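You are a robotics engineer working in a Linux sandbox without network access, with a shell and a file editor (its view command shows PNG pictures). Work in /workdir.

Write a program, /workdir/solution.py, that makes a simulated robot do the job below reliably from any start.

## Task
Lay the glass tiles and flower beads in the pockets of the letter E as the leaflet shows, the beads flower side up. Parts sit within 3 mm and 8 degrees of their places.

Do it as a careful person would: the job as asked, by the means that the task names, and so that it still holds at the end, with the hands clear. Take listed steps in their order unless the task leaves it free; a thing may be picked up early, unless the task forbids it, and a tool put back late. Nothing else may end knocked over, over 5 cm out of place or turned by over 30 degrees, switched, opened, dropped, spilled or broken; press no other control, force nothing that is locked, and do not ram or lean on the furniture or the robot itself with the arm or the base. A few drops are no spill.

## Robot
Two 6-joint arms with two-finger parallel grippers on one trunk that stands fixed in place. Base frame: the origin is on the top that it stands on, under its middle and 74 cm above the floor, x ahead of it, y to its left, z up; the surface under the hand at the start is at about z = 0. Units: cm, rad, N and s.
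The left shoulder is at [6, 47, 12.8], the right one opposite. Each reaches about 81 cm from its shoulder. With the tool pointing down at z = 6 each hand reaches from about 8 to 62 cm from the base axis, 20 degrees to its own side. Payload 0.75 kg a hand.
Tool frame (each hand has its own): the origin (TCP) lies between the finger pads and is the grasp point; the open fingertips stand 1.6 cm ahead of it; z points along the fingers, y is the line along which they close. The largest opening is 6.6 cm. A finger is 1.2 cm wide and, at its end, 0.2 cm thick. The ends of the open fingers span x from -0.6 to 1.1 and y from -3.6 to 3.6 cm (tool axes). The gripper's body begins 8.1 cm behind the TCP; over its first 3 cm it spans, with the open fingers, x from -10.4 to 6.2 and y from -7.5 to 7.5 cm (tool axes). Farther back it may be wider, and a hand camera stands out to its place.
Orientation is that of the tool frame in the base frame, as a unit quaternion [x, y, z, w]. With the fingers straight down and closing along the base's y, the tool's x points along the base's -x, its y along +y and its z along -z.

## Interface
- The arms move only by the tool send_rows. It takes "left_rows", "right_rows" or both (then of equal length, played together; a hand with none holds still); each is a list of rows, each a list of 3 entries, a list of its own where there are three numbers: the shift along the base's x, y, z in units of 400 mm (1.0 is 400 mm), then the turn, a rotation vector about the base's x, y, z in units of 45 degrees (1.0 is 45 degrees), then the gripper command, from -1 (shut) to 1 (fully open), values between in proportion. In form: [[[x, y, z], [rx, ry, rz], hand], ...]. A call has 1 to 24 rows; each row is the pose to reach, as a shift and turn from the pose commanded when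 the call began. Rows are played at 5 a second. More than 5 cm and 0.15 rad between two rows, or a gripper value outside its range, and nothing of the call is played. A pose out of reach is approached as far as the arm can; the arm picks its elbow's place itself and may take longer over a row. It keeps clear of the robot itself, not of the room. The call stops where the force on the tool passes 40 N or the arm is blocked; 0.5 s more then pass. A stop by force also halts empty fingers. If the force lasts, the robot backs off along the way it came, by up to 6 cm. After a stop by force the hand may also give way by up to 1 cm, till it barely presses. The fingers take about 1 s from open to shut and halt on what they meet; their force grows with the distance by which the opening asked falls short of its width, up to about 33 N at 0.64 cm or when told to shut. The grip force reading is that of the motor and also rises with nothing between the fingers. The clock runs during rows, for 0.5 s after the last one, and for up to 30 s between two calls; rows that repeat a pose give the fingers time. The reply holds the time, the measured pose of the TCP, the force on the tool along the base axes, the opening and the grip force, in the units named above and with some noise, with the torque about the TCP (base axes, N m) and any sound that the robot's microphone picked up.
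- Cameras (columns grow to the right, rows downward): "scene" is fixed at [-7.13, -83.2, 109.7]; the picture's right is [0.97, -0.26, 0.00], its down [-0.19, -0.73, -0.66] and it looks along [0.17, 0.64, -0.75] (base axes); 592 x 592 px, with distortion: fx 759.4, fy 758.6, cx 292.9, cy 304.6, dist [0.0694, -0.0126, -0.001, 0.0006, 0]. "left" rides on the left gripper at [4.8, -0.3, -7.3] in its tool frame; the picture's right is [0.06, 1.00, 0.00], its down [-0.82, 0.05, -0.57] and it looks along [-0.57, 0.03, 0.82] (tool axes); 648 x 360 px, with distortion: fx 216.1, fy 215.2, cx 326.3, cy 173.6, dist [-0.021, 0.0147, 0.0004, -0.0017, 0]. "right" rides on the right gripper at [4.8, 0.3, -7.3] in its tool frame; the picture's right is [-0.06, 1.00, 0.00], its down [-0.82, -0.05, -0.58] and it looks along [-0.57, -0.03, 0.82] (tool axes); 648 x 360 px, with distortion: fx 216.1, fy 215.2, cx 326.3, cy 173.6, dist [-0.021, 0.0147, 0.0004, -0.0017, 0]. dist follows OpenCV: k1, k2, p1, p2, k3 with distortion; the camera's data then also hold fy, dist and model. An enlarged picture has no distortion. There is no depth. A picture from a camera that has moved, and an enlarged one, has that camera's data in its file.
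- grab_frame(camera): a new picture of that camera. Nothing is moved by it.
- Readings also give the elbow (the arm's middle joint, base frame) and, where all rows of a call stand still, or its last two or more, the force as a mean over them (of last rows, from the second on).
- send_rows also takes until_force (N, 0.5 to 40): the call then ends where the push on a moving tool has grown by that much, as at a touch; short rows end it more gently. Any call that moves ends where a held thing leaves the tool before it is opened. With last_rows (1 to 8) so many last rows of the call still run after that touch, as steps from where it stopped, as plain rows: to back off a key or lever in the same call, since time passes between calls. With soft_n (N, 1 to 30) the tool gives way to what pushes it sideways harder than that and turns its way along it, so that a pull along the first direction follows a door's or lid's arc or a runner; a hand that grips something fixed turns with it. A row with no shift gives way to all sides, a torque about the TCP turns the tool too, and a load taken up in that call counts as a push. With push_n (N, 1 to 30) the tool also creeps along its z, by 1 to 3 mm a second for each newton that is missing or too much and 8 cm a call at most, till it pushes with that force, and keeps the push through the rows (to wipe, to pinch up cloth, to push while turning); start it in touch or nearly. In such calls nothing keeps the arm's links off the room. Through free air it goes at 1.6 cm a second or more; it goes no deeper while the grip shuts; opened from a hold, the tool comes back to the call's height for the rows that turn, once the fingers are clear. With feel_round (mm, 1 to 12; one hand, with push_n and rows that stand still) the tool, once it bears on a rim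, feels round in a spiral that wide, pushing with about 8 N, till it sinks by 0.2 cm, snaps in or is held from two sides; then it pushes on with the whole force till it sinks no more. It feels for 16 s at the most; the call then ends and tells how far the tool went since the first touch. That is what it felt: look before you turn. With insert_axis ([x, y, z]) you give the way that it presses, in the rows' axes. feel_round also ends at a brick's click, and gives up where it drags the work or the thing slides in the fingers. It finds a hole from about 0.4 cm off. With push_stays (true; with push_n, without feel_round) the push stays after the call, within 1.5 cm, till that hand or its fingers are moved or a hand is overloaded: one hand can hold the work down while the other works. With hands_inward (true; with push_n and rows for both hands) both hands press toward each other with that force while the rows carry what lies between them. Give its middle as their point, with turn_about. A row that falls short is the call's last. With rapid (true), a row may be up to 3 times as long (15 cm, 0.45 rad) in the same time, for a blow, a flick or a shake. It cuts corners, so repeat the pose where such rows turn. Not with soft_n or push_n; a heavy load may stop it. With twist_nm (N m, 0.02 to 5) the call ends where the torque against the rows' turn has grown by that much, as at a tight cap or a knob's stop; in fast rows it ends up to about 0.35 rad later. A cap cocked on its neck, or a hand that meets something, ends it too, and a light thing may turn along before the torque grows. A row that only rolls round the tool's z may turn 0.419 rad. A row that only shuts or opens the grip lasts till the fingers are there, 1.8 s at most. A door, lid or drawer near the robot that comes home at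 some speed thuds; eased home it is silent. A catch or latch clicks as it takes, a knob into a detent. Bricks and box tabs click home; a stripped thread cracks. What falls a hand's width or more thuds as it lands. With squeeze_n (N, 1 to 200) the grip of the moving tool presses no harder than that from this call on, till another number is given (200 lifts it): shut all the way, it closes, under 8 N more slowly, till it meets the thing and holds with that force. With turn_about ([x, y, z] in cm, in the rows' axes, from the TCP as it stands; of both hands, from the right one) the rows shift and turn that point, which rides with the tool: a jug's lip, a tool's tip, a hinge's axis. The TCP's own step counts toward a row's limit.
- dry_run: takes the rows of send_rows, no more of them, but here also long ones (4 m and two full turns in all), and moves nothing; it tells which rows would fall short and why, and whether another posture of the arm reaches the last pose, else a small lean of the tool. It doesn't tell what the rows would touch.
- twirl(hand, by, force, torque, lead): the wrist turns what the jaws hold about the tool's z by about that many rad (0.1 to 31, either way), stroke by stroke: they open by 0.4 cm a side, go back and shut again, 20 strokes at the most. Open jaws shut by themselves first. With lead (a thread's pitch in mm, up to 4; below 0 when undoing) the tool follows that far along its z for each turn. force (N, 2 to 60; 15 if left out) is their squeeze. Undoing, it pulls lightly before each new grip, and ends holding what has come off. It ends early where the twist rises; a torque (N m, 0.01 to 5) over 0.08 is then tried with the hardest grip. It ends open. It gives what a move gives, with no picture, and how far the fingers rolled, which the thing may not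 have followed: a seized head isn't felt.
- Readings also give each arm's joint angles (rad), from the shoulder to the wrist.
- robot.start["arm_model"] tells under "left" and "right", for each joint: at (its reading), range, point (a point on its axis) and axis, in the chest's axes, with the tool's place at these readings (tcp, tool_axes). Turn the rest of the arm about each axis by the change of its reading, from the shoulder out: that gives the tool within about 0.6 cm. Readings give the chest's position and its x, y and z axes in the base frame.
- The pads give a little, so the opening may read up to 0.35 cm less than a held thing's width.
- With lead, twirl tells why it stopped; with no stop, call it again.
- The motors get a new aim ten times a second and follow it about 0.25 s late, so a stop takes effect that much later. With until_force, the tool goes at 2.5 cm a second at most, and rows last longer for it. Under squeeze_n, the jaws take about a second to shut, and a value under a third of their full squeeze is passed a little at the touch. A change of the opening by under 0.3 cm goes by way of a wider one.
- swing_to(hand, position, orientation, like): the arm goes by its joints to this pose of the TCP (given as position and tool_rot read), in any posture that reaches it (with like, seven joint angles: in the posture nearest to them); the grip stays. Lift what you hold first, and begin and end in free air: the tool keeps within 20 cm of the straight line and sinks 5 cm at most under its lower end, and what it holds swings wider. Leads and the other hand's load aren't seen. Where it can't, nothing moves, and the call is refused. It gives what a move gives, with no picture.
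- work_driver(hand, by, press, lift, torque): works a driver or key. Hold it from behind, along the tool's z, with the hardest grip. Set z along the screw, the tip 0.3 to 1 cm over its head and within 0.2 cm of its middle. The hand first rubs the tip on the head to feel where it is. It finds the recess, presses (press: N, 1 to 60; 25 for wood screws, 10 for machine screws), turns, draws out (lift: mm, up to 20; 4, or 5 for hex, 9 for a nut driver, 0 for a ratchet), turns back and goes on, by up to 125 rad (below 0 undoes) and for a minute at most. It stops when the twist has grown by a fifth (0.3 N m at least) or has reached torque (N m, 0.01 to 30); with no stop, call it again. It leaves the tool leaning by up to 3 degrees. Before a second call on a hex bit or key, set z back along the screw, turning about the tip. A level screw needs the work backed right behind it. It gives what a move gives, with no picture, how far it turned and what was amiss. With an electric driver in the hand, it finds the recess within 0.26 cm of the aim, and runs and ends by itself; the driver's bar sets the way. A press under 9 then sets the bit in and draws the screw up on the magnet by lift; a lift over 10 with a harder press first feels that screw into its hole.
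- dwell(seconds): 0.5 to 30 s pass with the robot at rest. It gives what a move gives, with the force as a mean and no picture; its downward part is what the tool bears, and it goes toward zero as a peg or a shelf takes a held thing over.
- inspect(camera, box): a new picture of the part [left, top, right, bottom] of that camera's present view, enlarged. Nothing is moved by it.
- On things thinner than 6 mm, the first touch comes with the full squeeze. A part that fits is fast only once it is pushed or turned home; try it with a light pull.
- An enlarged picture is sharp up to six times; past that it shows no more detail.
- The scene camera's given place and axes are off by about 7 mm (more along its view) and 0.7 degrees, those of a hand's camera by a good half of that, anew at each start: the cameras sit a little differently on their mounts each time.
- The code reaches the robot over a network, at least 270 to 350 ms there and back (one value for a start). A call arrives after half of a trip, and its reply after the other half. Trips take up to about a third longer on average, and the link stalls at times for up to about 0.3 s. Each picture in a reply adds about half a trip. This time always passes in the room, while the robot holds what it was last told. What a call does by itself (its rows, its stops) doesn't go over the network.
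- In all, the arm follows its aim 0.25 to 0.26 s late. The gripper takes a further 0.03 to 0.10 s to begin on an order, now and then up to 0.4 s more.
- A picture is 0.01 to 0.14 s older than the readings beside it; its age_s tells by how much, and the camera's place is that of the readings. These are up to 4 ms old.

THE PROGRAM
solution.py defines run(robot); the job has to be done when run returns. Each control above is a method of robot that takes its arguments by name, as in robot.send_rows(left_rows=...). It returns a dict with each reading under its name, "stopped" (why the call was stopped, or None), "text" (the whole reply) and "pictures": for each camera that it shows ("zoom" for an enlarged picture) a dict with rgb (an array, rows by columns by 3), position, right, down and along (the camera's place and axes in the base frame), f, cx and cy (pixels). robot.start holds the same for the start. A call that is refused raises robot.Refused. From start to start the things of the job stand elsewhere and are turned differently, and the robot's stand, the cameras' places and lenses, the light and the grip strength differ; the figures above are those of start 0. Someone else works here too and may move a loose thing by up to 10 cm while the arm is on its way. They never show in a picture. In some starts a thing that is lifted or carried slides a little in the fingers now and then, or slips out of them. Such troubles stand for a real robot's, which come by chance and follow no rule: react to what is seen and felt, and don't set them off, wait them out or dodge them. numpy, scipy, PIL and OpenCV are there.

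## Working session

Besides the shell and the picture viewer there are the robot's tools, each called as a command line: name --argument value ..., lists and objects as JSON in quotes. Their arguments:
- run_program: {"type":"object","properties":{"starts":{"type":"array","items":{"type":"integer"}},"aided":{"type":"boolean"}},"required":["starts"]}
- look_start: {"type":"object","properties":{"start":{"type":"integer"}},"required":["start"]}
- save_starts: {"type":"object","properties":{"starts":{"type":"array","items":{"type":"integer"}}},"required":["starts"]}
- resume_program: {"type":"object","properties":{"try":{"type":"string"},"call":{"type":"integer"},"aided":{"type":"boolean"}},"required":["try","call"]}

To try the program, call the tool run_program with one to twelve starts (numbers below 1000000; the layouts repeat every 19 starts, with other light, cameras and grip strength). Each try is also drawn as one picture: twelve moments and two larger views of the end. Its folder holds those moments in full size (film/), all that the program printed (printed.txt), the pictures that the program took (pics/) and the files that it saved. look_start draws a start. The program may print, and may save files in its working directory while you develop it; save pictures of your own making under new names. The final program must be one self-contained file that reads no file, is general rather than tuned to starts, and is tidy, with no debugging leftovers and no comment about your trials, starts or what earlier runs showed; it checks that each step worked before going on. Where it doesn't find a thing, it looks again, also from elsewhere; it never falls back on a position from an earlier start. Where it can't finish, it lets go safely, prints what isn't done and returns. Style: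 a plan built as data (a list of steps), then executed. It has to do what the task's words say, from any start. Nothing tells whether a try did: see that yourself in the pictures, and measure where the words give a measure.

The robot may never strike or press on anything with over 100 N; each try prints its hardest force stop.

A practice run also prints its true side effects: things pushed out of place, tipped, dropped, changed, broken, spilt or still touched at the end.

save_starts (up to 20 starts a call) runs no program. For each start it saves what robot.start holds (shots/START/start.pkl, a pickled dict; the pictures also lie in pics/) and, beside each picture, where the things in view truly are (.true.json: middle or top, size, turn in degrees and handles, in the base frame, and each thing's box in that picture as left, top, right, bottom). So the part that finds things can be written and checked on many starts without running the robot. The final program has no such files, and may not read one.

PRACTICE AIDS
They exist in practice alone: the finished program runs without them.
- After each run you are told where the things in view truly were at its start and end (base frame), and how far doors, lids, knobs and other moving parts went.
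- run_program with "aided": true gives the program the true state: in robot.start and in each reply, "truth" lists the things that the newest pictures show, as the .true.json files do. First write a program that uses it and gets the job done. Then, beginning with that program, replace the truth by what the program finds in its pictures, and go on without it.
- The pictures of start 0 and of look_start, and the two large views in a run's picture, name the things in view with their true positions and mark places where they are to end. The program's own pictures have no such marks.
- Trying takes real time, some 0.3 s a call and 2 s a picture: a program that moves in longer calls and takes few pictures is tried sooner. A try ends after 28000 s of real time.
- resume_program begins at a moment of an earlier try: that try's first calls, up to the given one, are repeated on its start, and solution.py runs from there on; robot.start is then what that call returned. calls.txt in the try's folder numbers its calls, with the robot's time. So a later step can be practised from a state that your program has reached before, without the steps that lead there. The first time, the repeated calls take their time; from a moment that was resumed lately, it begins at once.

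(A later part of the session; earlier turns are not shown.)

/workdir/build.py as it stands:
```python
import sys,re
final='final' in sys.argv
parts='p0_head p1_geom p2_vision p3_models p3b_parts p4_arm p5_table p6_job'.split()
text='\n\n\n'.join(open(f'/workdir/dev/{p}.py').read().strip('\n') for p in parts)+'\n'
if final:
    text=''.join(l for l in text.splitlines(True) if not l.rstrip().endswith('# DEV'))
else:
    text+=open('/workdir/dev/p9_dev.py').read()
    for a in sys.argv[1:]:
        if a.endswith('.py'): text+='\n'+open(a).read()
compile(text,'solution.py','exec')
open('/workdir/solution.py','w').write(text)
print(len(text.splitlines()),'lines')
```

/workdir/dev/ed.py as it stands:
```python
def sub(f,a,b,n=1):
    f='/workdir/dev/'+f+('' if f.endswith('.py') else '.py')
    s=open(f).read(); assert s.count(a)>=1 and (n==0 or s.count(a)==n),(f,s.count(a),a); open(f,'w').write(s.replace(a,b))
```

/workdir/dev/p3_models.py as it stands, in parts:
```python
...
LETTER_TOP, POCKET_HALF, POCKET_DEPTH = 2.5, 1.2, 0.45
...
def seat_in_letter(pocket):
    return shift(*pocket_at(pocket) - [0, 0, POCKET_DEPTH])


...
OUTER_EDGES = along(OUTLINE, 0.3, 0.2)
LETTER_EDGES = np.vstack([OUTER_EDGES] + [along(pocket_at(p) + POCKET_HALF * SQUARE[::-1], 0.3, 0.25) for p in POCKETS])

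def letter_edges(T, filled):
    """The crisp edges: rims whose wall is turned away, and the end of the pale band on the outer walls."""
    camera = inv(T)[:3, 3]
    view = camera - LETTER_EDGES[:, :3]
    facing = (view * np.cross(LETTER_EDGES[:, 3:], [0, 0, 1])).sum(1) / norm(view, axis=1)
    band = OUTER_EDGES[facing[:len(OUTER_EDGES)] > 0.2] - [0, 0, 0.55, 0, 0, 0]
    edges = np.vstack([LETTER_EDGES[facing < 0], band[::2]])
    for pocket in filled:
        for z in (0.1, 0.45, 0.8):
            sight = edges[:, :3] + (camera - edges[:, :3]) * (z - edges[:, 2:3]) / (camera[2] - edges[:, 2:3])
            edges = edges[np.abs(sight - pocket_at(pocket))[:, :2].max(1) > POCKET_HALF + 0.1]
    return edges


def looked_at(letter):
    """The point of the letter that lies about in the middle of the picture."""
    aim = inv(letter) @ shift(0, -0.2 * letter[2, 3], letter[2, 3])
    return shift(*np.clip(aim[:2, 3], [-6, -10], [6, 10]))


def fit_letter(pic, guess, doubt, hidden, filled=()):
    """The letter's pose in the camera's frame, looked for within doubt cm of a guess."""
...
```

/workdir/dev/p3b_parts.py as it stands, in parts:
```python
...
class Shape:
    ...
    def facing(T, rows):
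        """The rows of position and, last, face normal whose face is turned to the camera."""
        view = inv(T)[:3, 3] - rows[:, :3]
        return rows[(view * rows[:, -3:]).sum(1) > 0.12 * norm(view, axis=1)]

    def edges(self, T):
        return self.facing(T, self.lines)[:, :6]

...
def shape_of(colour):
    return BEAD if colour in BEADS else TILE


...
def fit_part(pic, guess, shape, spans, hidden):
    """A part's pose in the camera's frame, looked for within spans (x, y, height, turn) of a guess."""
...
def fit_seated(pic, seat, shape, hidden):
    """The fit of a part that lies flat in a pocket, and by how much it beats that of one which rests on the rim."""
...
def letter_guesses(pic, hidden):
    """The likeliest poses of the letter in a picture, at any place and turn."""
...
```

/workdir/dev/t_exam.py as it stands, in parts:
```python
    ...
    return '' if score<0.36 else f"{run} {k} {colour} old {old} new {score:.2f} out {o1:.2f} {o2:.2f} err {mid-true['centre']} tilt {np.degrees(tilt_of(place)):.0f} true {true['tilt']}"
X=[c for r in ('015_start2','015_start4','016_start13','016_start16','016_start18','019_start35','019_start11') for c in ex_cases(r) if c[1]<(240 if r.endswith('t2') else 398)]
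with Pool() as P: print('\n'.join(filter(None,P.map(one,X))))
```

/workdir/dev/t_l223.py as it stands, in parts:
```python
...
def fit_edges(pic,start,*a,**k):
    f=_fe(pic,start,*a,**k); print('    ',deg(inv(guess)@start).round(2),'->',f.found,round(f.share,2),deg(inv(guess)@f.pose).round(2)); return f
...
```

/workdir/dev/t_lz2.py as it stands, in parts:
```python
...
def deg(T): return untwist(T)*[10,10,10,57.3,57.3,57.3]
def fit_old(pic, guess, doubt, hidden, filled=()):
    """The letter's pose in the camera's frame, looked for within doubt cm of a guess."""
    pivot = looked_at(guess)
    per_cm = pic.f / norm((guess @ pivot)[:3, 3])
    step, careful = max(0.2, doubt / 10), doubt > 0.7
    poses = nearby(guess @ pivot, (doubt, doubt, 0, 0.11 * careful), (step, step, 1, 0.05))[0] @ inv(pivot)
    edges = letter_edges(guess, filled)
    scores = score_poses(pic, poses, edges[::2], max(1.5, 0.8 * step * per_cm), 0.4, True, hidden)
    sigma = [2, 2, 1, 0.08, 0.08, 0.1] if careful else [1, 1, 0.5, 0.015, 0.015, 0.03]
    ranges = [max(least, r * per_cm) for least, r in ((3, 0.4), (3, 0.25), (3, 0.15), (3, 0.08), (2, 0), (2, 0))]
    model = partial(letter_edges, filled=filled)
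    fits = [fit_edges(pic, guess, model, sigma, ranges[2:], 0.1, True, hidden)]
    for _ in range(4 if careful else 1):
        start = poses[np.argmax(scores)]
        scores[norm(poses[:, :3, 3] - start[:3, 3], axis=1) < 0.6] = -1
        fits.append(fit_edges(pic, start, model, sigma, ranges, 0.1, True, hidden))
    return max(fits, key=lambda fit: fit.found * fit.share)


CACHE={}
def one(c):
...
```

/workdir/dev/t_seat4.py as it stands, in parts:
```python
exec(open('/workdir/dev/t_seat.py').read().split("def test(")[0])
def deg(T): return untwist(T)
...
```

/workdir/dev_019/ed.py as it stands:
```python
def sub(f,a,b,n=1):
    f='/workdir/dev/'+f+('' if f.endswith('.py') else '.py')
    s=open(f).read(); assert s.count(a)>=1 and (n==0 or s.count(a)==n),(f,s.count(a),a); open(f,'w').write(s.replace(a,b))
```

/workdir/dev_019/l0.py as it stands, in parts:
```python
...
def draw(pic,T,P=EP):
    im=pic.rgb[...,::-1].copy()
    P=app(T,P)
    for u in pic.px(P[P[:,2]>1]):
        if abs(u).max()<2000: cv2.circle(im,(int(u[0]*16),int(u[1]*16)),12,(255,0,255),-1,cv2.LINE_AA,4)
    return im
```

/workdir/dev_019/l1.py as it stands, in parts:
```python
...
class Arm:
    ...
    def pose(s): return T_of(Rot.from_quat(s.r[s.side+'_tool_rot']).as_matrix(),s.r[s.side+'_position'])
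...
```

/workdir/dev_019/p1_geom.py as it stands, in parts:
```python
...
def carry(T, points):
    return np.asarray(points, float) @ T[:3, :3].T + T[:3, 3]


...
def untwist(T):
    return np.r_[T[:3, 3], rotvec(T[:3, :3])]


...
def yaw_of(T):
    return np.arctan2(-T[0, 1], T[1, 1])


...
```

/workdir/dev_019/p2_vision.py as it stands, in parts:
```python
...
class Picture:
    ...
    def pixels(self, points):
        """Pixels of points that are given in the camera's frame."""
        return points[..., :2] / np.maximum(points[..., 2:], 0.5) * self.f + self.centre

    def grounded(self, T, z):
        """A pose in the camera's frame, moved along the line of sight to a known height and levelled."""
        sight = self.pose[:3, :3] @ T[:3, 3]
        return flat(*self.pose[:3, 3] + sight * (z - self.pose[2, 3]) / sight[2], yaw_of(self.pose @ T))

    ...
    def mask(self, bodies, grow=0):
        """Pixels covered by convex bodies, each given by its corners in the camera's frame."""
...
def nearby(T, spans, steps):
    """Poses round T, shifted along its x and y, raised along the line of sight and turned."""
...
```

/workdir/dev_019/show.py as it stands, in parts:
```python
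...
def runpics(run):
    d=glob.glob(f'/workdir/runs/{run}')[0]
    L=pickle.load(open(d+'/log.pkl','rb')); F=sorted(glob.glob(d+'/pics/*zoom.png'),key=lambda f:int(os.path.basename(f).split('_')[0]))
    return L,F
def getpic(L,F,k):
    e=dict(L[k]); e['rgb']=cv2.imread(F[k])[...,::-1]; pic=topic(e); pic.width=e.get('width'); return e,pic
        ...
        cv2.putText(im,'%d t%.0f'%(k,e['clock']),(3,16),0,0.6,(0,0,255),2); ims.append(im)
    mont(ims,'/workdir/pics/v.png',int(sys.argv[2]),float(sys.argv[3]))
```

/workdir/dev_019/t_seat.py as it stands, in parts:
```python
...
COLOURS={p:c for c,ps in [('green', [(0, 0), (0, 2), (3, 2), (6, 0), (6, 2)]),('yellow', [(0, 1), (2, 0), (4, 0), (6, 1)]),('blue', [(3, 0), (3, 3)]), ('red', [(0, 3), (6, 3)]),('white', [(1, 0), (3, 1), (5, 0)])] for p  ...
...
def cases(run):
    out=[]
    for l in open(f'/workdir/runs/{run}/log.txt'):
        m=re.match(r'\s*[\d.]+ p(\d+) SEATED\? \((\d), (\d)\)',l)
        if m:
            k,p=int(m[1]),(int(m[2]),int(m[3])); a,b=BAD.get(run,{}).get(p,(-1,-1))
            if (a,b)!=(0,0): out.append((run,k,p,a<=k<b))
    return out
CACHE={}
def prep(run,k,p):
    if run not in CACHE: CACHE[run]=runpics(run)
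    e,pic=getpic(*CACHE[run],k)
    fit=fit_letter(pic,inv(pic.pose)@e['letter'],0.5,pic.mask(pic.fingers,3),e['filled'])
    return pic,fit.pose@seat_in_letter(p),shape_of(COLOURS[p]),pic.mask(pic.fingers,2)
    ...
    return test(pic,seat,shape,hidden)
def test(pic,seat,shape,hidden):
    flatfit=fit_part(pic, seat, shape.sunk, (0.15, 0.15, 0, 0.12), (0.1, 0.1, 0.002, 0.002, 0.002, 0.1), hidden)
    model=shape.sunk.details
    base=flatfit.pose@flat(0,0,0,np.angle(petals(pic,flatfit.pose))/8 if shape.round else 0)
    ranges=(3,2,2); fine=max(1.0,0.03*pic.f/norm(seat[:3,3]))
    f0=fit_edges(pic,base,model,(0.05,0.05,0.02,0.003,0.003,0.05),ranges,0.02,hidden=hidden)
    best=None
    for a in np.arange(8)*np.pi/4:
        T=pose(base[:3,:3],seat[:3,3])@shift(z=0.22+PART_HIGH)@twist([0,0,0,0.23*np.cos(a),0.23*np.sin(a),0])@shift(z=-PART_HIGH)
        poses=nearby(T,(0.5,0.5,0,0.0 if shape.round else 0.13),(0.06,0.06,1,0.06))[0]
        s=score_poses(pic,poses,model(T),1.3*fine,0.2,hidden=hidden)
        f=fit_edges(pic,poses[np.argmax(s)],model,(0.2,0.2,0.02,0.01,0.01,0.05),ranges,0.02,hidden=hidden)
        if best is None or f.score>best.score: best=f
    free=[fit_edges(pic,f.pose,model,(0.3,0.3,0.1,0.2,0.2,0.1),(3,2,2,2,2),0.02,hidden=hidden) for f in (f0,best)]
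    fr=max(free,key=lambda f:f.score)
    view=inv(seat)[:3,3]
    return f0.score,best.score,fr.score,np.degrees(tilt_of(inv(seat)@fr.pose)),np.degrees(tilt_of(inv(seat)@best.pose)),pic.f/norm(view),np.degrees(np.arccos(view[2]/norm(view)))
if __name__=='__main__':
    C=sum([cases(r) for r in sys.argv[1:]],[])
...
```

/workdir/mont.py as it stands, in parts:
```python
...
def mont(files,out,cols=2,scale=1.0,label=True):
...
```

```bash
cd /workdir && cat > dev/t_seat5.py <<'EOF'
exec(open('/workdir/dev/t_seat.py').read().split("def test(")[0])
def deg(T): return untwist(T)*[10,10,10,57.3,57.3,57.3]
ims=[]
for run,k,p in (('016_start13', 147, (3, 0)),('016_start16', 134, (3, 0)),('019_start11', 156, (0, 3)),('019_start11', 157, (0, 3)),('019_start11', 378, (0, 3)),('019_start11', 374, (1, 0))):
    pic,seat,shape,hidden=prep(run,k,p); f,lead=fit_seated(pic,seat,shape,hidden)
    g=fit_part(pic,seat,shape.sunk,(0.4,0.4,0,0.1),hidden)
    print(run,k,f.score,lead,deg(inv(seat)@f.pose).round(1),g.score,deg(inv(seat)@g.pose).round(1))
    c=pic.pixels(carry(seat,[0,0,0.8])); s=3; M=np.array([[s,0,216-s*c[0]],[0,s,216-s*c[1]]])
    im=cv2.warpAffine(pic.rgb[...,::-1].copy(),M,(432,432),flags=cv2.INTER_CUBIC)
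    pic.f*=s; pic.centre=pic.centre*s+M[:,2]
    L=seat@inv(seat_in_letter(p))
    draw(pic,f.pose,shape.sunk.edges(f.pose),im,(0,255,255),14); draw(pic,L,letter_edges(L,[]),im,(0,255,0),20); ims.append(im)
mont(ims,'/workdir/pics/v.png',3,1.0)
EOF
python3 dev/t_seat5.py; grep -n "SEATED? (0, 3)\|NOTE ex\|TROUBLE" runs/019_start11/log.txt | cut -c1-160
```

```text
016_start13 147 0.289517828004068 -0.043705479659274404 [-1.1  1.1  0.1 -0.   0.   0. ] 0.2960718438714086 [-3.2 -2.9 -0.9 -0.   0.  -0. ]
016_start16 134 0.2625368037074965 -0.061754635182738105 [ 0.9 -0.6  0.   0.   0.   0. ] 0.26954712974455575 [ 1.  -0.5 -1.3 -0.   0.  -0. ]
019_start11 156 0.3984096546337348 -0.10126897941333213 [ 0.6 -0.9  0.   0.   0.  -0. ] 0.7223579786895993 [ 1.8 -0.6 -0.7  0.2 -0.1  0. ]
019_start11 157 0.3351506488548418 -0.11076621296535227 [ 0.7  0.7 -0.   0.   0.   0. ] 0.662683028872101 [ 1.7 -0.  -1.  -0.4  0.1  0. ]
019_start11 378 0.35390610666327893 -0.09410614295224057 [ 0.7 -0.  -0.  -0.  -0.  -0. ] 0.6882718541951517 [ 1.8 -0.  -0.9 -0.4  0.1 -0. ]
019_start11 374 0.45985136823786843 -0.03406032185253943 [ 0.6  0.4  0.1  0.  -0.   0.4] 0.4589044826949552 [0.7 0.4 0.2 0.1 0.  0.4]
641: 513.1 p156 SEATED? (0, 3) [ 0.4  -0.11]
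645: 517.2 p157 SEATED? (0, 3) [0.48 0.01]
649: 521.8 p158 SEATED? (0, 3) [0.65 0.26] red 0.82 [ 0.69 -0.7  -0.09  0.03 -0.03  0.  ] 0.95
717: 600.0 p178 TROUBLE the part is not where it was 
825: 745.1 p217 TROUBLE no white part is to be seen 
832: 770.0 p220 NOTE examine white [28.8 -9.8  2.5] 0.15 [28.98 -9.59  1.41] [ 1.74 -0.72] True
835: 784.1 p222 NOTE examine white [34.4 -9.8  2.5] 0 [0.  0.  0.6] [ 0. -0.] False
838: 799.0 p224 NOTE examine white [ 29.  -17.4   2.5] 0.00 [ 28.52 -16.62   1.6 ] [14. 90.] True
844: 818.4 p227 NOTE examine white [30.6 11.2  2.5] 0.27 [30.03 10.74  1.63] [ 62.72 -90.76] True
848: 836.8 p229 NOTE examine white [39.2 -0.6  2.5] 0 [0.  0.  0.6] [ 0. -0.] False
851: 851.9 p231 NOTE examine white [ 28.8 -10.6   2.5] 0.10 [ 28.26 -11.3    2.03] [ 12.57 -90.58] True
872: 888.9 p240 TROUBLE the part is not where it was 
928:1002.9 p269 TROUBLE no white part is to be seen 
934:1021.3 p272 NOTE examine white [39.4  2.2  2.5] 0 [0.  0.  0.6] [ 0. -0.] False
938:1039.8 p274 NOTE examine white [28.8 -9.8  2.5] 0.18 [29.63 -9.16  0.73] [ 1.33 -0.82] True
941:1053.9 p276 NOTE examine white [34.4 -9.8  2.5] 0.15 [34.69 -9.28  0.73] [11.67 89.67] True
948:1077.4 p279 NOTE examine white [30.4 -1.   2.5] 0 [0.  0.  0.6] [ 0. -0.] False
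952:1093.8 p281 NOTE examine white [30.6 11.8  2.5] 0.13 [30.33 11.78  1.26] [  92.02 -168.47] True
956:1112.3 p283 NOTE examine white [ 33.8 -10.6   2.5] 0 [0.  0.  0.6] [ 0. -0.] False
1093:1328.1 p340 TROUBLE no white part is to be seen 
1099:1346.6 p343 NOTE examine white [39.4  2.   2.5] 0 [0.  0.  0.6] [ 0. -0.] False
1103:1365.1 p345 NOTE examine white [28.8 -9.8  2.5] 0 [0.  0.  0.6] [ 0. -0.] False
1106:1379.3 p347 NOTE examine white [34.  -9.8  2.5] 0.16 [33.65 -9.3   0.84] [11.04 89.16] True
1113:1402.8 p350 NOTE examine white [30.4 -1.   2.5] 0 [0.  0.  0.6] [ 0. -0.] False
1117:1419.4 p352 NOTE examine white [30.6 12.8  2.5] 0.12 [30.03 11.85  1.5 ] [  61.81 -166.08] True
1121:1438.1 p354 NOTE examine white [ 33.2 -10.4   2.5] 0 [0.  0.  0.6] [ 0. -0.] False
1147:1468.4 p362 TROUBLE the part has swung in the fingers 
1156:1474.6 p364 TROUBLE the part has swung in the fingers 
1230:1523.2 p378 SEATED? (0, 3) [0.68 0.25] red 0.79 [ 0.59 -0.62 -0.14 -0.03 -0.04  0.  ] 0.92
```

View /workdir/pics/v.png

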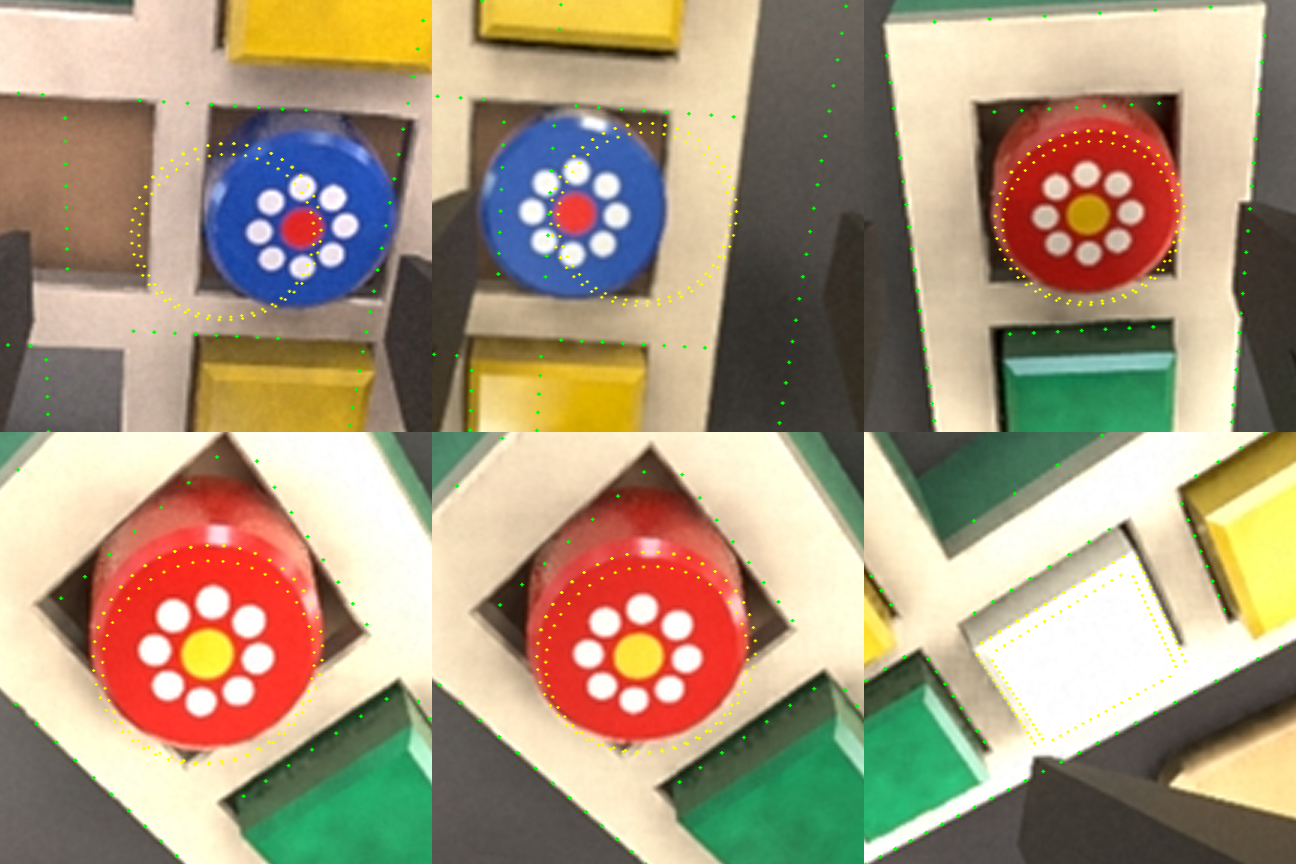

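```bash
cd /workdir && cat > dev/t_band.py <<'EOF'
exec(open('/workdir/dev/t_seat.py').read().split("def test(")[0])
def deg(T): return untwist(T)*[10,10,10,57.3,57.3,57.3]
src=open('/workdir/dev/p3_models.py').read(); src=src[src.index('def letter_edges'):src.index('def looked_at')]
VAR={'band':src,
 'both':src.replace("edges = np.vstack([LETTER_EDGES[facing < 0], band[::2]])","edges = np.vstack([LETTER_EDGES[facing < 0], band[::2], band[1::2] + [0, 0, 0.55, 0, 0, 0]])"),
}
def one(c):
    run,k,p,bad=c; out=[]
    if run not in CACHE: CACHE[run]=runpics(run)
    if k>=len(CACHE[run][0]): return [np.nan]*(5*len(VAR))
    e,pic=getpic(*CACHE[run],k); shape=shape_of(COLOURS[p]); hidden=pic.mask(pic.fingers,2)
    for v in VAR.values():
        exec(v,globals())
        fit=fit_letter(pic,inv(pic.pose)@e['letter'],0.5,pic.mask(pic.fingers,3),e['filled'])
        seat=fit.pose@seat_in_letter(p)
        fine, model, turning = max(1.0, 0.03 * pic.f / norm(seat[:3, 3])), shape.sunk.edges, not shape.round
        sigma = (0.1, 0.1, 0.03, 0.005, 0.005, 0.05 if turning else 1e-4)
        f=max((fit_edges(pic, start, model, sigma, (2, 2, 2), 0.02, hidden=hidden) for start in nearby(seat, (0.15, 0.15, 0, 0), (0.07, 0.07, 1, 0.04))[0]),key=lambda f:f.score)
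        out+=[fit.found,fit.share,f.score,*deg(inv(seat)@f.pose)[:2]]
    return out
if __name__=='__main__':
    C=sum([cases(r) for r in sys.argv[1:]],[])
    with Pool() as P: R=np.array(P.map(one,C,8))
    R=R.reshape(len(C),-1,5); ok=R[:,0,1]>0.5
    for j,n in enumerate(VAR):
        r=R[ok,j]; print(n,'share',np.quantile(r[:,1],[0,.01,.05,.25,.5]),'score',np.quantile(r[:,2],[0,.01,.05,.5]),'off',np.quantile(np.abs(r[:,3:]).max(1),[.5,.9,.97,.99,1]))
    for c,r in zip(C,R):
        if np.abs(r[:,3:]).max()>1.3: print(c,r.ravel())
EOF
time python3 dev/t_band.py $(ls runs | grep "^019\|016_start1[0368]\|016_start21")
```

```text
band share [0.9  0.92 0.95 0.99 1.  ] score [0.46 0.51 0.58 0.72] off [0.62 0.87 1.12 1.53 2.07]
both share [0.9  0.92 0.95 0.98 0.99] score [0.46 0.51 0.58 0.73] off [0.64 0.87 0.99 1.42 1.55]
('016_start10', 179, (6, 1), False) [105.     1.     0.62  -0.12   1.51 113.     1.     0.61  -0.23   1.51]
('016_start16', 134, (3, 0), False) [37.    0.25  0.28  0.35 -1.63 37.    0.25  0.28  0.35 -1.63]
('016_start18', 207, (6, 2), False) [131.     1.     0.52   0.61   1.5  144.     1.     0.53   0.64   1.51]
('019_start11', 156, (0, 3), False) [83.    0.98  0.71  1.95 -0.67 96.    0.99  0.71  0.61 -0.78]
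('019_start11', 157, (0, 3), False) [77.    0.94  0.63  2.05 -0.09 92.    0.92  0.68  0.6  -0.66]
('019_start11', 372, (5, 0), False) [124.     1.     0.46  -0.86  -1.37 124.     0.99   0.46  -0.86  -1.38]
('019_start11', 375, (3, 1), False) [131.     0.99   0.56  -0.42  -1.24 162.     0.99   0.56  -0.53  -1.37]
('019_start11', 378, (0, 3), False) [ 78.     0.95   0.65   2.07  -0.19 103.     0.98   0.68   0.51  -0.73]
('019_start27', 191, (6, 1), False) [140.     0.99   0.66   0.36  -1.55 155.     0.99   0.67   0.35  -1.55]
('019_start32', 197, (0, 1), False) [71.    0.99  0.63  1.31  1.05 78.    1.    0.71 -0.09  0.67]
('019_start40', 210, (6, 2), False) [123.     0.99   0.68  -0.03   0.13 137.     0.99   0.68   0.02  -1.47]
real	0m40.344s
user	1m17.915s
sys	0m0.658s
```

```bash
cd /workdir && python3 - <<'EOF'
exec(open('dev/ed.py').read())
sub('p3_models','''    """The crisp edges: rims whose wall is turned away, and the end of the pale band on the outer walls."""''',
'''    """The crisp edges: rims whose wall is turned away, and both borders of the pale band on the outer walls."""''')
sub('p3_models','''    band = OUTER_EDGES[facing[:len(OUTER_EDGES)] > 0.2] - [0, 0, 0.55, 0, 0, 0]
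    edges = np.vstack([LETTER_EDGES[facing < 0], band[::2]])
''','''    band = OUTER_EDGES[facing[:len(OUTER_EDGES)] > 0.2]
    edges = np.vstack([LETTER_EDGES[facing < 0], band[::2] - [0, 0, 0.55, 0, 0, 0], band[1::2]])
''')
s=open('/workdir/dev/t_lz2.py').read()
old=open('/workdir/dev_019/p3_models.py').read()
olde=old[old.index('def letter_edges'):old.index('def looked_at')].replace('def letter_edges','def old_edges')
a=s.index('def fit_old'); b=s.index('CACHE={}')
s=s[:a]+olde+s[a:b].replace('letter_edges','old_edges')+s[b:]
open('/workdir/dev/t_lz2.py','w').write(s)
open('/workdir/dev/t_lscene.py','w').write(s[:s.index('CACHE={}')]+'''
def one(run):
    L,F=runpics(run); out=[]
    for k in range(11):
        e,pic=getpic(L,F,k); hidden=pic.mask(pic.fingers,3)
        if e['letter'] is None or 'side' not in e:
            gs=letter_guesses(pic,hidden); r=[]
            for f in (fit_old,fit_letter):
                fit=max([f(pic,inv(pic.pose)@g,1.0,hidden) for g in gs],key=lambda f:f.found*f.share); T=pic.grounded(fit.pose,LETTER_TOP)
                r+=[fit.found,fit.share,T[0,3],T[1,3],np.degrees(yaw_of(T))]
            out.append((run,k,np.array(r)))
        else:
            r=[]
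            for f in (fit_old,fit_letter):
                globals()['_f']=f; exec(SEEK,globals()); fit=seek2(pic,inv(pic.pose)@e['letter'],6,hidden); T=pic.pose@fit.pose
                r+=[fit.found,fit.share,*T[:3,3]]
            out.append((run,k,np.array(r)))
    return out
src=open('/workdir/dev/p3_models.py').read(); SEEK=src[src.index('def seek_letter'):src.index('# ------------------------------------------------------------------ the leaflet')].replace('seek_letter','seek2').replace('append(fit_letter','append(_f')
if __name__=='__main__':
    with Pool(2) as P: R=sum(P.map(one,[os.path.basename(d) for d in sorted(glob.glob('runs/01[69]_*'))]),[])
    for r in R:
        if np.abs(r[2][2:5]-r[2][7:10]).max()>0.12 or r[2][6]<0.85: print(*r)
    print(len(R))
''')
EOF
time python3 dev/t_lz2.py | cut -c1-150; time python3 dev/t_lscene.py
```

```text
old share [0.31 0.83 0.86 0.91 0.99] z [0.25 0.68 1.2  1.45 5.22]
new share [0.25 0.83 0.84 0.89 0.98] z [0.25 0.67 1.17 1.27 1.4 ]
diff [0.03 0.13 1.36 7.23]
('016_start10', 133) [36.    1.   -0.82 -0.02  0.13  0.08 -0.04 -0.2 ] [49.    0.96  0.55 -0.04  0.17  0.12  0.01 -0.2 ]
('016_start10', 144) [35.    0.97 -1.33 -0.23  0.54 -0.21  0.01  0.03] [45.    0.88  0.16 -0.22  0.53 -0.2   0.17  0.01]
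('016_start10', 145) [103.     0.91  -0.36   0.14   1.13  -0.37  -0.     0.2 ] [130.     0.98   0.75   0.14   1.09  -0.36  -0.06   0.17]
('016_start13', 205) [34.    0.94 -0.61 -0.16  0.51 -0.13  0.21  0.13] [47.    0.98  0.47 -0.14  0.37 -0.12  0.11  0.08]
('016_start13', 208) [31.    0.94  0.48 -0.22  0.37 -0.05  0.05  0.28] [32.    0.94  2.42 -0.19  0.32 -0.09 -0.01  0.26]
('016_start14', 170) [54.    0.9  -0.42  0.17  0.55  0.13  0.02 -0.03] [73.    0.95  0.87  0.2   0.53  0.09  0.02 -0.01]
('016_start14', 178) [34.    1.    0.13  1.08  1.22  0.07  0.24 -0.03] [48.    1.    1.33  1.07  1.26  0.16  0.27 -0.06]
('016_start14', 179) [30.    0.97 -0.15  1.25  0.86  0.11  0.15  0.01] [40.    0.85  1.14  1.27  0.84  0.09  0.27  0.02]
('016_start14', 180) [36.    1.    1.63  0.6   1.19  0.16  0.22 -0.19] [55.    0.98  2.75  0.59  1.1   0.14  0.16 -0.2 ]
('016_start14', 181) [35.    1.    0.89  0.95  0.99  0.08  0.23  0.01] [55.    1.    2.08  0.95  1.    0.18  0.17 -0.03]
('016_start14', 182) [35.    1.    1.03  0.93  1.08  0.11  0.24 -0.05] [55.    0.98  2.13  0.94  0.99  0.13  0.12 -0.06]
('016_start14', 183) [34.    1.    0.95  1.04  1.02  0.09  0.13  0.03] [54.    0.98  2.11  1.05  1.04  0.12  0.29  0.  ]
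('016_start14', 184) [34.    1.    0.89  0.83  1.02  0.07  0.14  0.  ] [55.    1.    2.04  0.83  1.05  0.13  0.28 -0.02]
('016_start14', 185) [28.    1.    1.09  0.82  1.09  0.07  0.18 -0.12] [34.    0.85  2.41  0.76  1.06  0.44  0.25 -0.09]
('016_start14', 187) [30.    1.    0.8   1.24  1.18  0.04  0.18  0.03] [38.    0.84  2.02  1.22  1.23  0.1   0.23  0.03]
('016_start14', 271) [64.    0.96 -0.1   0.66  1.31  0.09  0.3  -0.26] [75.    1.    2.26  0.61  1.26  0.69  0.42 -0.26]
('016_start16', 134) [48.    0.31 -2.03  0.35  0.13  0.28  1.21 -0.14] [37.    0.25 -0.63  0.4   0.24 -0.44  0.67 -0.31]
('016_start18', 101) [88.    0.86  0.37 -0.16 -0.48  0.46  0.11 -0.01] [90.    0.84  0.49 -0.6   0.21 -0.25  0.1   0.13]
('019_start11', 155) [31.    1.   -0.94  0.19  0.58  0.12  0.15 -0.04] [46.    1.    0.56  0.16  0.66  0.35  0.32 -0.11]
('019_start11', 156) [83.    0.98 -0.18 -0.43  0.69  0.34 -0.48 -0.37] [96.    0.99  1.   -0.46  0.65  0.33  0.22 -0.37]
('019_start11', 157) [75.    0.94  3.23 -2.59  2.84  0.06 -0.25 -0.43] [92.    0.92  0.9  -0.89 -0.34 -0.39  0.64  0.02]
('019_start11', 176) [34.    0.97 -0.99 -0.17 -0.11  0.01  0.11 -0.02] [46.    0.98  0.36 -0.18 -0.06 -0.07  0.33 -0.03]
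('019_start11', 374) [87.    1.   -3.41  0.59  2.69  0.27 -0.71 -0.45] [99.    1.   -4.67  1.87 -0.15 -0.25  0.48  0.04]
('019_start11', 377) [118.     0.86  -4.45   2.    -0.85   0.05  -0.21  -0.48] [180.     1.    -2.71   1.58  -0.11  -0.32   0.39  -0.05]
('019_start32', 197) [71.    0.99 -5.43 -0.49  1.02  0.21  0.02  0.04] [78.    1.   -3.71  0.42 -0.81  0.19  0.06  0.04]
('019_start33', 147) [35.    1.    0.04  1.26  1.13  0.11  0.24 -0.07] [44.    1.    1.08  1.29  0.97  0.18 -0.13 -0.16]
('019_start33', 149) [36.    1.   -0.36  0.6   1.08  0.12  0.19 -0.02] [49.    0.98  0.7   0.61  0.95  0.19 -0.01 -0.09]
('019_start33', 150) [30.    0.97  0.32  0.79  0.99  0.1   0.22 -0.11] [43.    0.98  1.46  0.82  0.87  0.17 -0.04 -0.25]
('019_start35', 223) [91.    1.   -3.74  4.62 -5.22  0.38 -0.04  0.  ] [97.    1.   -0.04  0.65 -0.45  0.45 -0.09 -0.05]
('019_start35', 254) [102.     0.73   2.54  -2.51   1.11  -0.34  -1.01  -0.71] [175.     0.99   3.04  -1.89  -0.35   0.52  -0.12  -0.08]
('019_start40', 150) [34.    1.   -1.25 -0.35  0.24 -0.04  0.01 -0.02] [45.    0.98  0.24 -0.35  0.26 -0.09  0.18 -0.01]
('019_start40', 151) [34.    1.   -1.42 -0.36  0.14 -0.02 -0.03 -0.04] [45.    1.    0.04 -0.36  0.19 -0.08  0.21 -0.04]
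('019_start40', 152) [90.    1.   -0.68 -0.01  0.39 -0.24 -0.57 -0.  ] [115.     0.98   0.39  -0.01   0.33  -0.18   0.21  -0.02]
016_start18 0 [258.     0.52  39.09  11.7  -89.1  297.     0.54  39.08  11.7  -89.1 ]
016_start21 0 [432.     0.83  40.4   -0.01 -81.42 479.     0.84  40.4   -0.01 -81.43]
019_start11 0 [425.     0.83  31.72   0.72 -89.28 511.     0.85  31.72   0.72 -89.34]
019_start40 0 [291.     0.59  40.49   0.24 -81.5  310.     0.59  40.48   0.24 -81.5 ]
143
real	0m59.153s
user	1m53.416s
sys	0m2.351s

real	0m39.117s
user	1m9.216s
sys	0m3.065s
```

```bash
cd /workdir && cat > dev/lint.py <<'EOF'
import ast,sys,builtins,symtable,re
src=open('/workdir/solution.py').read(); tree=ast.parse(src); top=symtable.symtable(src,'s','exec')
glob={s.get_name() for s in top.get_symbols() if s.is_assigned() or s.is_imported() or s.is_namespace()}
def walk(t):
    for s in t.get_symbols():
        if s.is_global() and s.is_referenced() and s.get_name() not in glob and not hasattr(builtins,s.get_name()): print('undefined',t.get_name(),s.get_name())
        if t.get_type()=='function' and s.is_local() and not s.is_referenced() and s.get_name() not in('_','self','.0') and not any(s.get_name() in [x.get_name() for x in c.get_symbols()] for c in t.get_children()): print('unused local',t.get_name(),s.get_name())
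    for c in t.get_children(): walk(c)
walk(top)
names=[n.id for n in ast.walk(tree) if isinstance(n,ast.Name) and isinstance(n.ctx,ast.Load)]
attrs=[n.attr for n in ast.walk(tree) if isinstance(n,ast.Attribute) and isinstance(n.ctx,ast.Load)]
print('unused globals',[g for g in glob if g not in names])
defs={n.name for c in ast.walk(tree) if isinstance(c,ast.ClassDef) for n in c.body if isinstance(n,ast.FunctionDef)}|{n.attr for n in ast.walk(tree) if isinstance(n,ast.Attribute) and isinstance(n.ctx,ast.Store)}
print('unused attrs',[d for d in defs if d not in attrs and not d.startswith('__')])
print('self attrs undefined',{n.attr for n in ast.walk(tree) if isinstance(n,ast.Attribute) and isinstance(n.value,ast.Name) and n.value.id in('self','job','table','arm','part','pic') and n.attr not in defs})
print('longest',sorted((len(l),i+1) for i,l in enumerate(src.splitlines()))[-5:])
EOF
python3 build.py final && python3 dev/lint.py; python3 build.py
```

```text
1743 lines
unused local lambda T
unused local finger_bodies width
unused local fit_fingers guess
unused local lambda T
unused local fit_lying shape
unused local fit_lying hidden
unused local fit_anyhow ranges
unused local spots step
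unused local letter_guesses pale
unused local sweep goal
unused local sweep start
unused local misses back
unused local hand_points opening
unused local places colour
unused local obstacles letter
unused local routes lack
unused local routes lift
unused local routes inner
unused local routes outer
unused local view target
unused local view height
unused local view turn
unused local view slant
unused local view lack
unused local listed colour
unused local search offset
unused local search askance
unused local measure spans
unused local choose picks
unused local choose drop
unused local verdicts letter
unused globals ['run']
unused attrs []
self attrs undefined set()
longest [(128, 1193), (131, 551), (132, 292), (132, 536), (135, 554)]
1832 lines
```

run_program --starts '[19,20,22,24,25,26]'

```text
start 19: the program ran to its end; ended at 740 s after 566 calls; force stops 0; side effects: none; picture: runs/020_start19/film.png
truly, at the start (base frame, cm): pocketed ee letter middle [34.9, 6.2, 1.3], turned 92.0 degrees; glass tile middle [49.9, 27.9, 0.6], turned -94.0 degrees; glass tile middle [7.4, 11.8, 0.6], turned 34.0 degrees; glass tile middle [5.3, 30.1, 0.6], turned -34.0 degrees; flower bead middle [40.0, 40.0, 0.6], turned 62.0 degrees; glass tile middle [11.7, 19.4, 0.6], turned -35.0 degrees; glass tile middle [18.7, 10.9, 0.6], turned 106.0 degrees; flower bead middle [41.6, 24.4, 0.6], turned 133.0 degrees; glass tile middle [43.0, -7.3, 0.6], turned -26.0 degrees; glass tile middle [6.0, -14.5, 0.6], turned -180.0 degrees; flower bead middle [9.1, -25.4, 0.6], turned -110.0 degrees; glass tile middle [41.3, -25.3, 0.6], turned 72.0 degrees; glass tile middle [32.6, -34.5, 0.6], turned 47.0 degrees; glass tile middle [43.9, -12.6, 0.6],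 turned -72.0 degrees; glass tile middle [17.6, 2.8, 0.6], turned 50.0 degrees; glass tile middle [35.8, -23.3, 1.0], turned -179.0 degrees
truly, at the end (base frame, cm): pocketed ee letter middle [36.1, 5.8, 1.3], turned 90.0 degrees; glass tile middle [45.0, 1.3, 2.7], turned 0.0 degrees; glass tile middle [39.1, 1.3, 2.7], turned 0.0 degrees; glass tile middle [36.1, 7.3, 2.7], turned 0.0 degrees; flower bead middle [45.0, 10.3, 2.7], turned -1.0 degrees; glass tile middle [42.0, 1.4, 2.7], turned -1.0 degrees; glass tile middle [45.1, 4.3, 2.7], turned 90.0 degrees; flower bead middle [36.0, 10.4, 2.7], turned 45.0 degrees; glass tile middle [36.1, 4.4, 2.7], turned -1.0 degrees; glass tile middle [45.0, 7.3, 2.7], turned 180.0 degrees; flower bead middle [36.0, 1.3, 2.7], turned 179.0 degrees; glass tile middle [33.1, 1.4, 2.7], turned 90.0 degrees; glass tile middle [30.1, 1.3, 2.7], turned 0.0 degrees; glass tile middle [27.1, 7.4, 2.7], turned 0.0 degrees; glass tile middle [27.1, 4.3, 2.7], turned 90.0 degrees; glass tile middle [27.1, 1.3, 2.7], turned -91.0 degrees

start 20: the program ran to its end; ended at 813 s after 639 calls; force stops 0; side effects: none; picture: runs/020_start20/film.png
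truly, at the start (base frame, cm): pocketed ee letter middle [30.4, -3.8, 1.3], turned -86.0 degrees; glass tile middle [30.0, 19.0, 1.0], turned -179.0 degrees; glass tile middle [43.5, 15.8, 0.6], turned -171.0 degrees; glass tile middle [42.7, 21.0, 0.6], turned 161.0 degrees; flower bead middle [5.6, 17.0, 0.6], turned 39.0 degrees; glass tile middle [8.0, 6.5, 0.6], turned 102.0 degrees; glass tile middle [49.6, 25.5, 0.6], turned 119.0 degrees; flower bead middle [18.5, 29.9, 0.6], turned -85.0 degrees; glass tile middle [43.4, 6.6, 0.6], turned 129.0 degrees; glass tile middle [46.3, -28.0, 0.6], turned 85.0 degrees; flower bead middle [12.2, -21.6, 0.6], turned 153.0 degrees; glass tile middle [13.2, 3.6, 0.6], turned 52.0 degrees; glass tile middle [45.5, -20.5, 0.6], turned 158.0 degrees; glass tile middle [25.7, 8.5, 1.0], turned 2.0 degrees; glass tile middle [14.6, -7.1, 0.6], turned 78.0 degrees; glass tile middle [20.4, -19.4, 1.0], turned -169.0 degrees
truly, at the end (base frame, cm): pocketed ee letter middle [30.4, -3.9, 1.3], turned -87.0 degrees; glass tile middle [21.1, 0.1, 2.7], turned -176.0 degrees; glass tile middle [33.1, 0.7, 2.7], turned -177.0 degrees; glass tile middle [39.0, 1.2, 2.7], turned 93.0 degrees; flower bead middle [21.7, -8.8, 2.7], turned 49.0 degrees; glass tile middle [24.1, 0.3, 2.7], turned 94.0 degrees; glass tile middle [39.3, -1.9, 2.7], turned 93.0 degrees; flower bead middle [30.0, 0.7, 2.7], turned -42.0 degrees; glass tile middle [36.1, 1.0, 2.7], turned -86.0 degrees; glass tile middle [39.5, -4.8, 2.7], turned 93.0 degrees; flower bead middle [30.6, -8.4, 2.7], turned -176.0 degrees; glass tile middle [27.1, 0.4, 2.7], turned 93.0 degrees; glass tile middle [30.2, -2.5, 2.7], turned 93.0 degrees; glass tile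 middle [21.5, -5.9, 2.7], turned 4.0 degrees; glass tile middle [21.3, -3.0, 2.7], turned 93.0 degrees; glass tile middle [30.4, -5.5, 2.7], turned -177.0 degrees

start 22: the program ran to its end; ended at 788 s after 603 calls; force stops 0; side effects: none; picture: runs/020_start22/film.png
truly, at the start (base frame, cm): pocketed ee letter middle [37.6, 8.7, 1.3], turned 91.0 degrees; glass tile middle [32.4, 46.9, 0.6], turned 52.0 degrees; glass tile middle [50.2, 29.2, 0.6], turned 23.0 degrees; flower bead middle [7.4, 25.9, 0.6], turned -66.0 degrees; glass tile middle [52.1, 42.8, 0.6], turned -57.0 degrees; glass tile middle [12.5, 15.7, 0.6], turned 109.0 degrees; flower bead middle [48.3, 38.1, 0.6], turned 93.0 degrees; glass tile middle [49.0, 19.9, 0.6], turned -161.0 degrees; glass tile middle [9.8, -11.2, 0.6], turned 103.0 degrees; flower bead middle [22.3, -24.3, 0.6], turned -74.0 degrees; glass tile middle [13.2, 5.2, 0.6], turned -30.0 degrees; glass tile middle [8.1, -0.5, 0.6], turned -65.0 degrees; glass tile middle [32.9, -10.0, 1.0], turned 115.0 degrees; glass tile middle [21.7, 8.7, 0.6], turned 129.0 degrees; glass tile middle [54.2, -10.3, 0.6], turned 85.0 degrees; flower bead middle [31.0, -25.9, 0.6], turned 20.0 degrees
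truly, at the end (base frame, cm): pocketed ee letter middle [38.6, 8.8, 1.3], turned 91.0 degrees; glass tile middle [38.5, 10.3, 2.7], turned 1.0 degrees; glass tile middle [47.6, 7.4, 2.7], turned 91.0 degrees; glass tile middle [47.5, 10.4, 2.7], turned 92.0 degrees; flower bead middle [47.4, 13.5, 2.7], turned -88.0 degrees; glass tile middle [44.6, 4.4, 2.7], turned 1.0 degrees; glass tile middle [35.6, 4.2, 2.7], turned 91.0 degrees; flower bead middle [38.4, 13.3, 2.7], turned 91.0 degrees; glass tile middle [38.5, 7.2, 2.7], turned -179.0 degrees; glass tile middle [47.6, 4.5, 2.7], turned 91.0 degrees; flower bead middle [38.6, 4.2, 2.7], turned -134.0 degrees; glass tile middle [41.7, 4.3, 2.7], turned -89.0 degrees; glass tile middle [32.6, 4.2, 2.7], turned -90.0 degrees; glass tile middle [29.6, 4.1, 2.7], turned -179.0 degrees; glass tile middle [29.5, 7.2, 2.7], turned 91.0 degrees; glass tile middle [29.6, 10.1, 2.7], turned 91.0 degrees

start 24: the program ran to its end; ended at 756 s after 599 calls; force stops 0; side effects: none; picture: runs/020_start24/film.png
truly, at the start (base frame, cm): pocketed ee letter middle [26.8, -0.2, 1.3], turned -88.0 degrees; glass tile middle [36.9, 11.9, 0.6], turned 97.0 degrees; glass tile middle [7.5, 30.1, 0.6], turned 149.0 degrees; glass tile middle [5.5, 7.4, 0.6], turned -5.0 degrees; flower bead middle [21.5, 36.7, 0.6], turned -137.0 degrees; glass tile middle [28.2, 21.3, 1.0], turned -29.0 degrees; glass tile middle [11.6, -1.3, 0.6], turned -151.0 degrees; flower bead middle [23.4, 16.1, 1.0], turned 79.0 degrees; glass tile middle [31.6, 35.4, 0.6], turned 172.0 degrees; glass tile middle [5.3, -28.4, 0.6], turned 33.0 degrees; flower bead middle [38.0, -22.7, 0.6], turned -123.0 degrees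; glass tile middle [24.3, -34.7, 0.6], turned 160.0 degrees; glass tile middle [34.9, -13.2, 0.6], turned 44.0 degrees; glass tile middle [6.0, -23.6, 0.6], turned 144.0 degrees; glass tile middle [24.5, -15.8, 1.0], turned 152.0 degrees; glass tile middle [7.2, -33.2, 0.6], turned 69.0 degrees
truly, at the end (base frame, cm): pocketed ee letter middle [26.6, -0.3, 1.3], turned -88.0 degrees; glass tile middle [35.5, 4.4, 2.7], turned 92.0 degrees; glass tile middle [29.5, 4.3, 2.7], turned -179.0 degrees; glass tile middle [26.6, -1.8, 2.7], turned 2.0 degrees; flower bead middle [17.8, -4.9, 2.7], turned -178.0 degrees; glass tile middle [26.6, 1.3, 2.7], turned -88.0 degrees; glass tile middle [35.6, 1.5, 2.7], turned -179.0 degrees; flower bead middle [26.4, 4.3, 2.7], turned 136.0 degrees; glass tile middle [32.4, 4.4, 2.7], turned -178.0 degrees; glass tile middle [17.5, 3.9, 2.7], turned -88.0 degrees; flower bead middle [26.7, -4.8, 2.7], turned -89.0 degrees; glass tile middle [17.6, 1.0, 2.7], turned -179.0 degrees; glass tile middle [20.5, 4.0, 2.7], turned 1.0 degrees; glass tile middle [35.6, -1.5, 2.7], turned -178.0 degrees; glass tile middle [23.5, 4.1, 2.7], turned -179.0 degrees; glass tile middle [17.6, -2.1, 2.7], turned 2.0 degrees

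start 25: the program ran to its end; ended at 682 s after 558 calls; force stops 0; side effects: none; picture: runs/020_start25/film.png
truly, at the start (base frame, cm): pocketed ee letter middle [24.6, -10.4, 1.3], turned -90.0 degrees; glass tile middle [9.3, -4.6, 0.6], turned 37.0 degrees; glass tile middle [33.0, 8.4, 1.0], turned 145.0 degrees; glass tile middle [22.0, 26.1, 0.6], turned -146.0 degrees; flower bead middle [36.8, 14.5, 1.0], turned -112.0 degrees; glass tile middle [40.4, 4.1, 0.6], turned 106.0 degrees; glass tile middle [29.0, 25.0, 0.6], turned -87.0 degrees; flower bead middle [14.6, 1.8, 0.6], turned -57.0 degrees; glass tile middle [13.5, 17.2, 0.6], turned 94.0 degrees; glass tile middle [15.2, -36.0, 0.6], turned -39.0 degrees; flower bead middle [40.6, -38.0, 0.6], turned 172.0 degrees; glass tile middle [6.6, -10.4, 0.6], turned -43.0 degrees; glass tile middle [48.1, -32.8, 0.6], turned 49.0 degrees; glass tile middle [22.6, -44.9, 0.6], turned 34.0 degrees; glass tile middle [5.2, -17.5, 0.6], turned -120.0 degrees; glass tile middle [27.4, -28.8, 1.0], turned 153.0 degrees
truly, at the end (base frame, cm): pocketed ee letter middle [24.5, -10.5, 1.3], turned -90.0 degrees; glass tile middle [33.5, -6.0, 2.7], turned 90.0 degrees; glass tile middle [15.5, -9.0, 2.7], turned 90.0 degrees; glass tile middle [15.5, -6.1, 2.7], turned -180.0 degrees; flower bead middle [15.5, -15.0, 2.7], turned -135.0 degrees; glass tile middle [24.5, -9.1, 2.7], turned 0.0 degrees; glass tile middle [21.5, -6.1, 2.7], turned 180.0 degrees; flower bead middle [24.6, -15.1, 2.7], turned -45.0 degrees; glass tile middle [18.5, -6.0, 2.7], turned -179.0 degrees; glass tile middle [24.6, -11.9, 2.7], turned 0.0 degrees; flower bead middle [24.5, -6.1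, 2.7], turned 135.0 degrees; glass tile middle [33.5, -9.1, 2.7], turned 0.0 degrees; glass tile middle [30.5, -5.9, 2.7], turned 90.0 degrees; glass tile middle [33.5, -12.1, 2.7], turned 91.0 degrees; glass tile middle [27.5, -6.1, 2.7], turned -89.0 degrees; glass tile middle [15.5, -12.1, 2.7], turned 180.0 degrees

start 26: the program ran to its end; ended at 660 s after 523 calls; force stops 0; side effects: none; picture: runs/020_start26/film.png
truly, at the start (base frame, cm): pocketed ee letter middle [36.6, 6.4, 1.3], turned -91.0 degrees; glass tile middle [40.1, 18.0, 1.0], turned 159.0 degrees; glass tile middle [48.5, 20.3, 0.6], turned -47.0 degrees; glass tile middle [49.6, 25.2, 0.6], turned -50.0 degrees; glass tile middle [15.5, 19.4, 0.6], turned 67.0 degrees; glass tile middle [21.2, 9.2, 0.6], turned 25.0 degrees; flower bead middle [36.3, 39.4, 0.6], turned -53.0 degrees; glass tile middle [38.9, 29.3, 1.0], turned -106.0 degrees; glass tile middle [21.8, -19.8, 0.6], turned -25.0 degrees; flower bead middle [19.8, 2.0, 0.6], turned 146.0 degrees; glass tile middle [43.7, -3.4, 0.6], turned -84.0 degrees; glass tile middle [28.4, -29.1, 0.6], turned 97.0 degrees; glass tile middle [10.2, -10.3, 0.6], turned -45.0 degrees; glass tile middle [22.6, -29.2, 0.6], turned -24.0 degrees; glass tile middle [26.7, -8.1, 1.0], turned -111.0 degrees; flower bead middle [29.0, -17.8, 1.0], turned -51.0 degrees
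truly, at the end (base frame, cm): pocketed ee letter middle [37.1, 6.3, 1.3], turned -90.0 degrees; glass tile middle [37.0, 4.8, 2.7], turned 90.0 degrees; glass tile middle [46.0, 7.8, 2.7], turned 0.0 degrees; glass tile middle [28.1, 10.8, 2.7], turned 1.0 degrees; flower bead middle [46.0, 1.8, 2.7], turned 88.0 degrees; glass tile middle [31.1, 10.8, 2.7], turned -180.0 degrees; glass tile middle [40.0, 10.8, 2.7], turned -1.0 degrees; flower bead middle [37.0, 10.8, 2.7], turned -45.0 degrees; glass tile middle [43.0, 10.8, 2.7], turned -89.0 degrees; glass tile middle [28.2, 4.8, 2.7], turned 90.0 degrees; flower bead middle [37.1, 1.8, 2.7], turned 135.0 degrees; glass tile middle [34.1, 10.8, 2.7], turned -90.0 degrees; glass tile middle [37.1, 7.8, 2.7], turned 180.0 degrees; glass tile middle [46.1, 10.8, 2.7], turned 0.0 degrees; glass tile middle [28.1, 7.7, 2.7], turned 0.0 degrees; glass tile middle [46.0, 4.8, 2.7], turned 0.0 degrees
```

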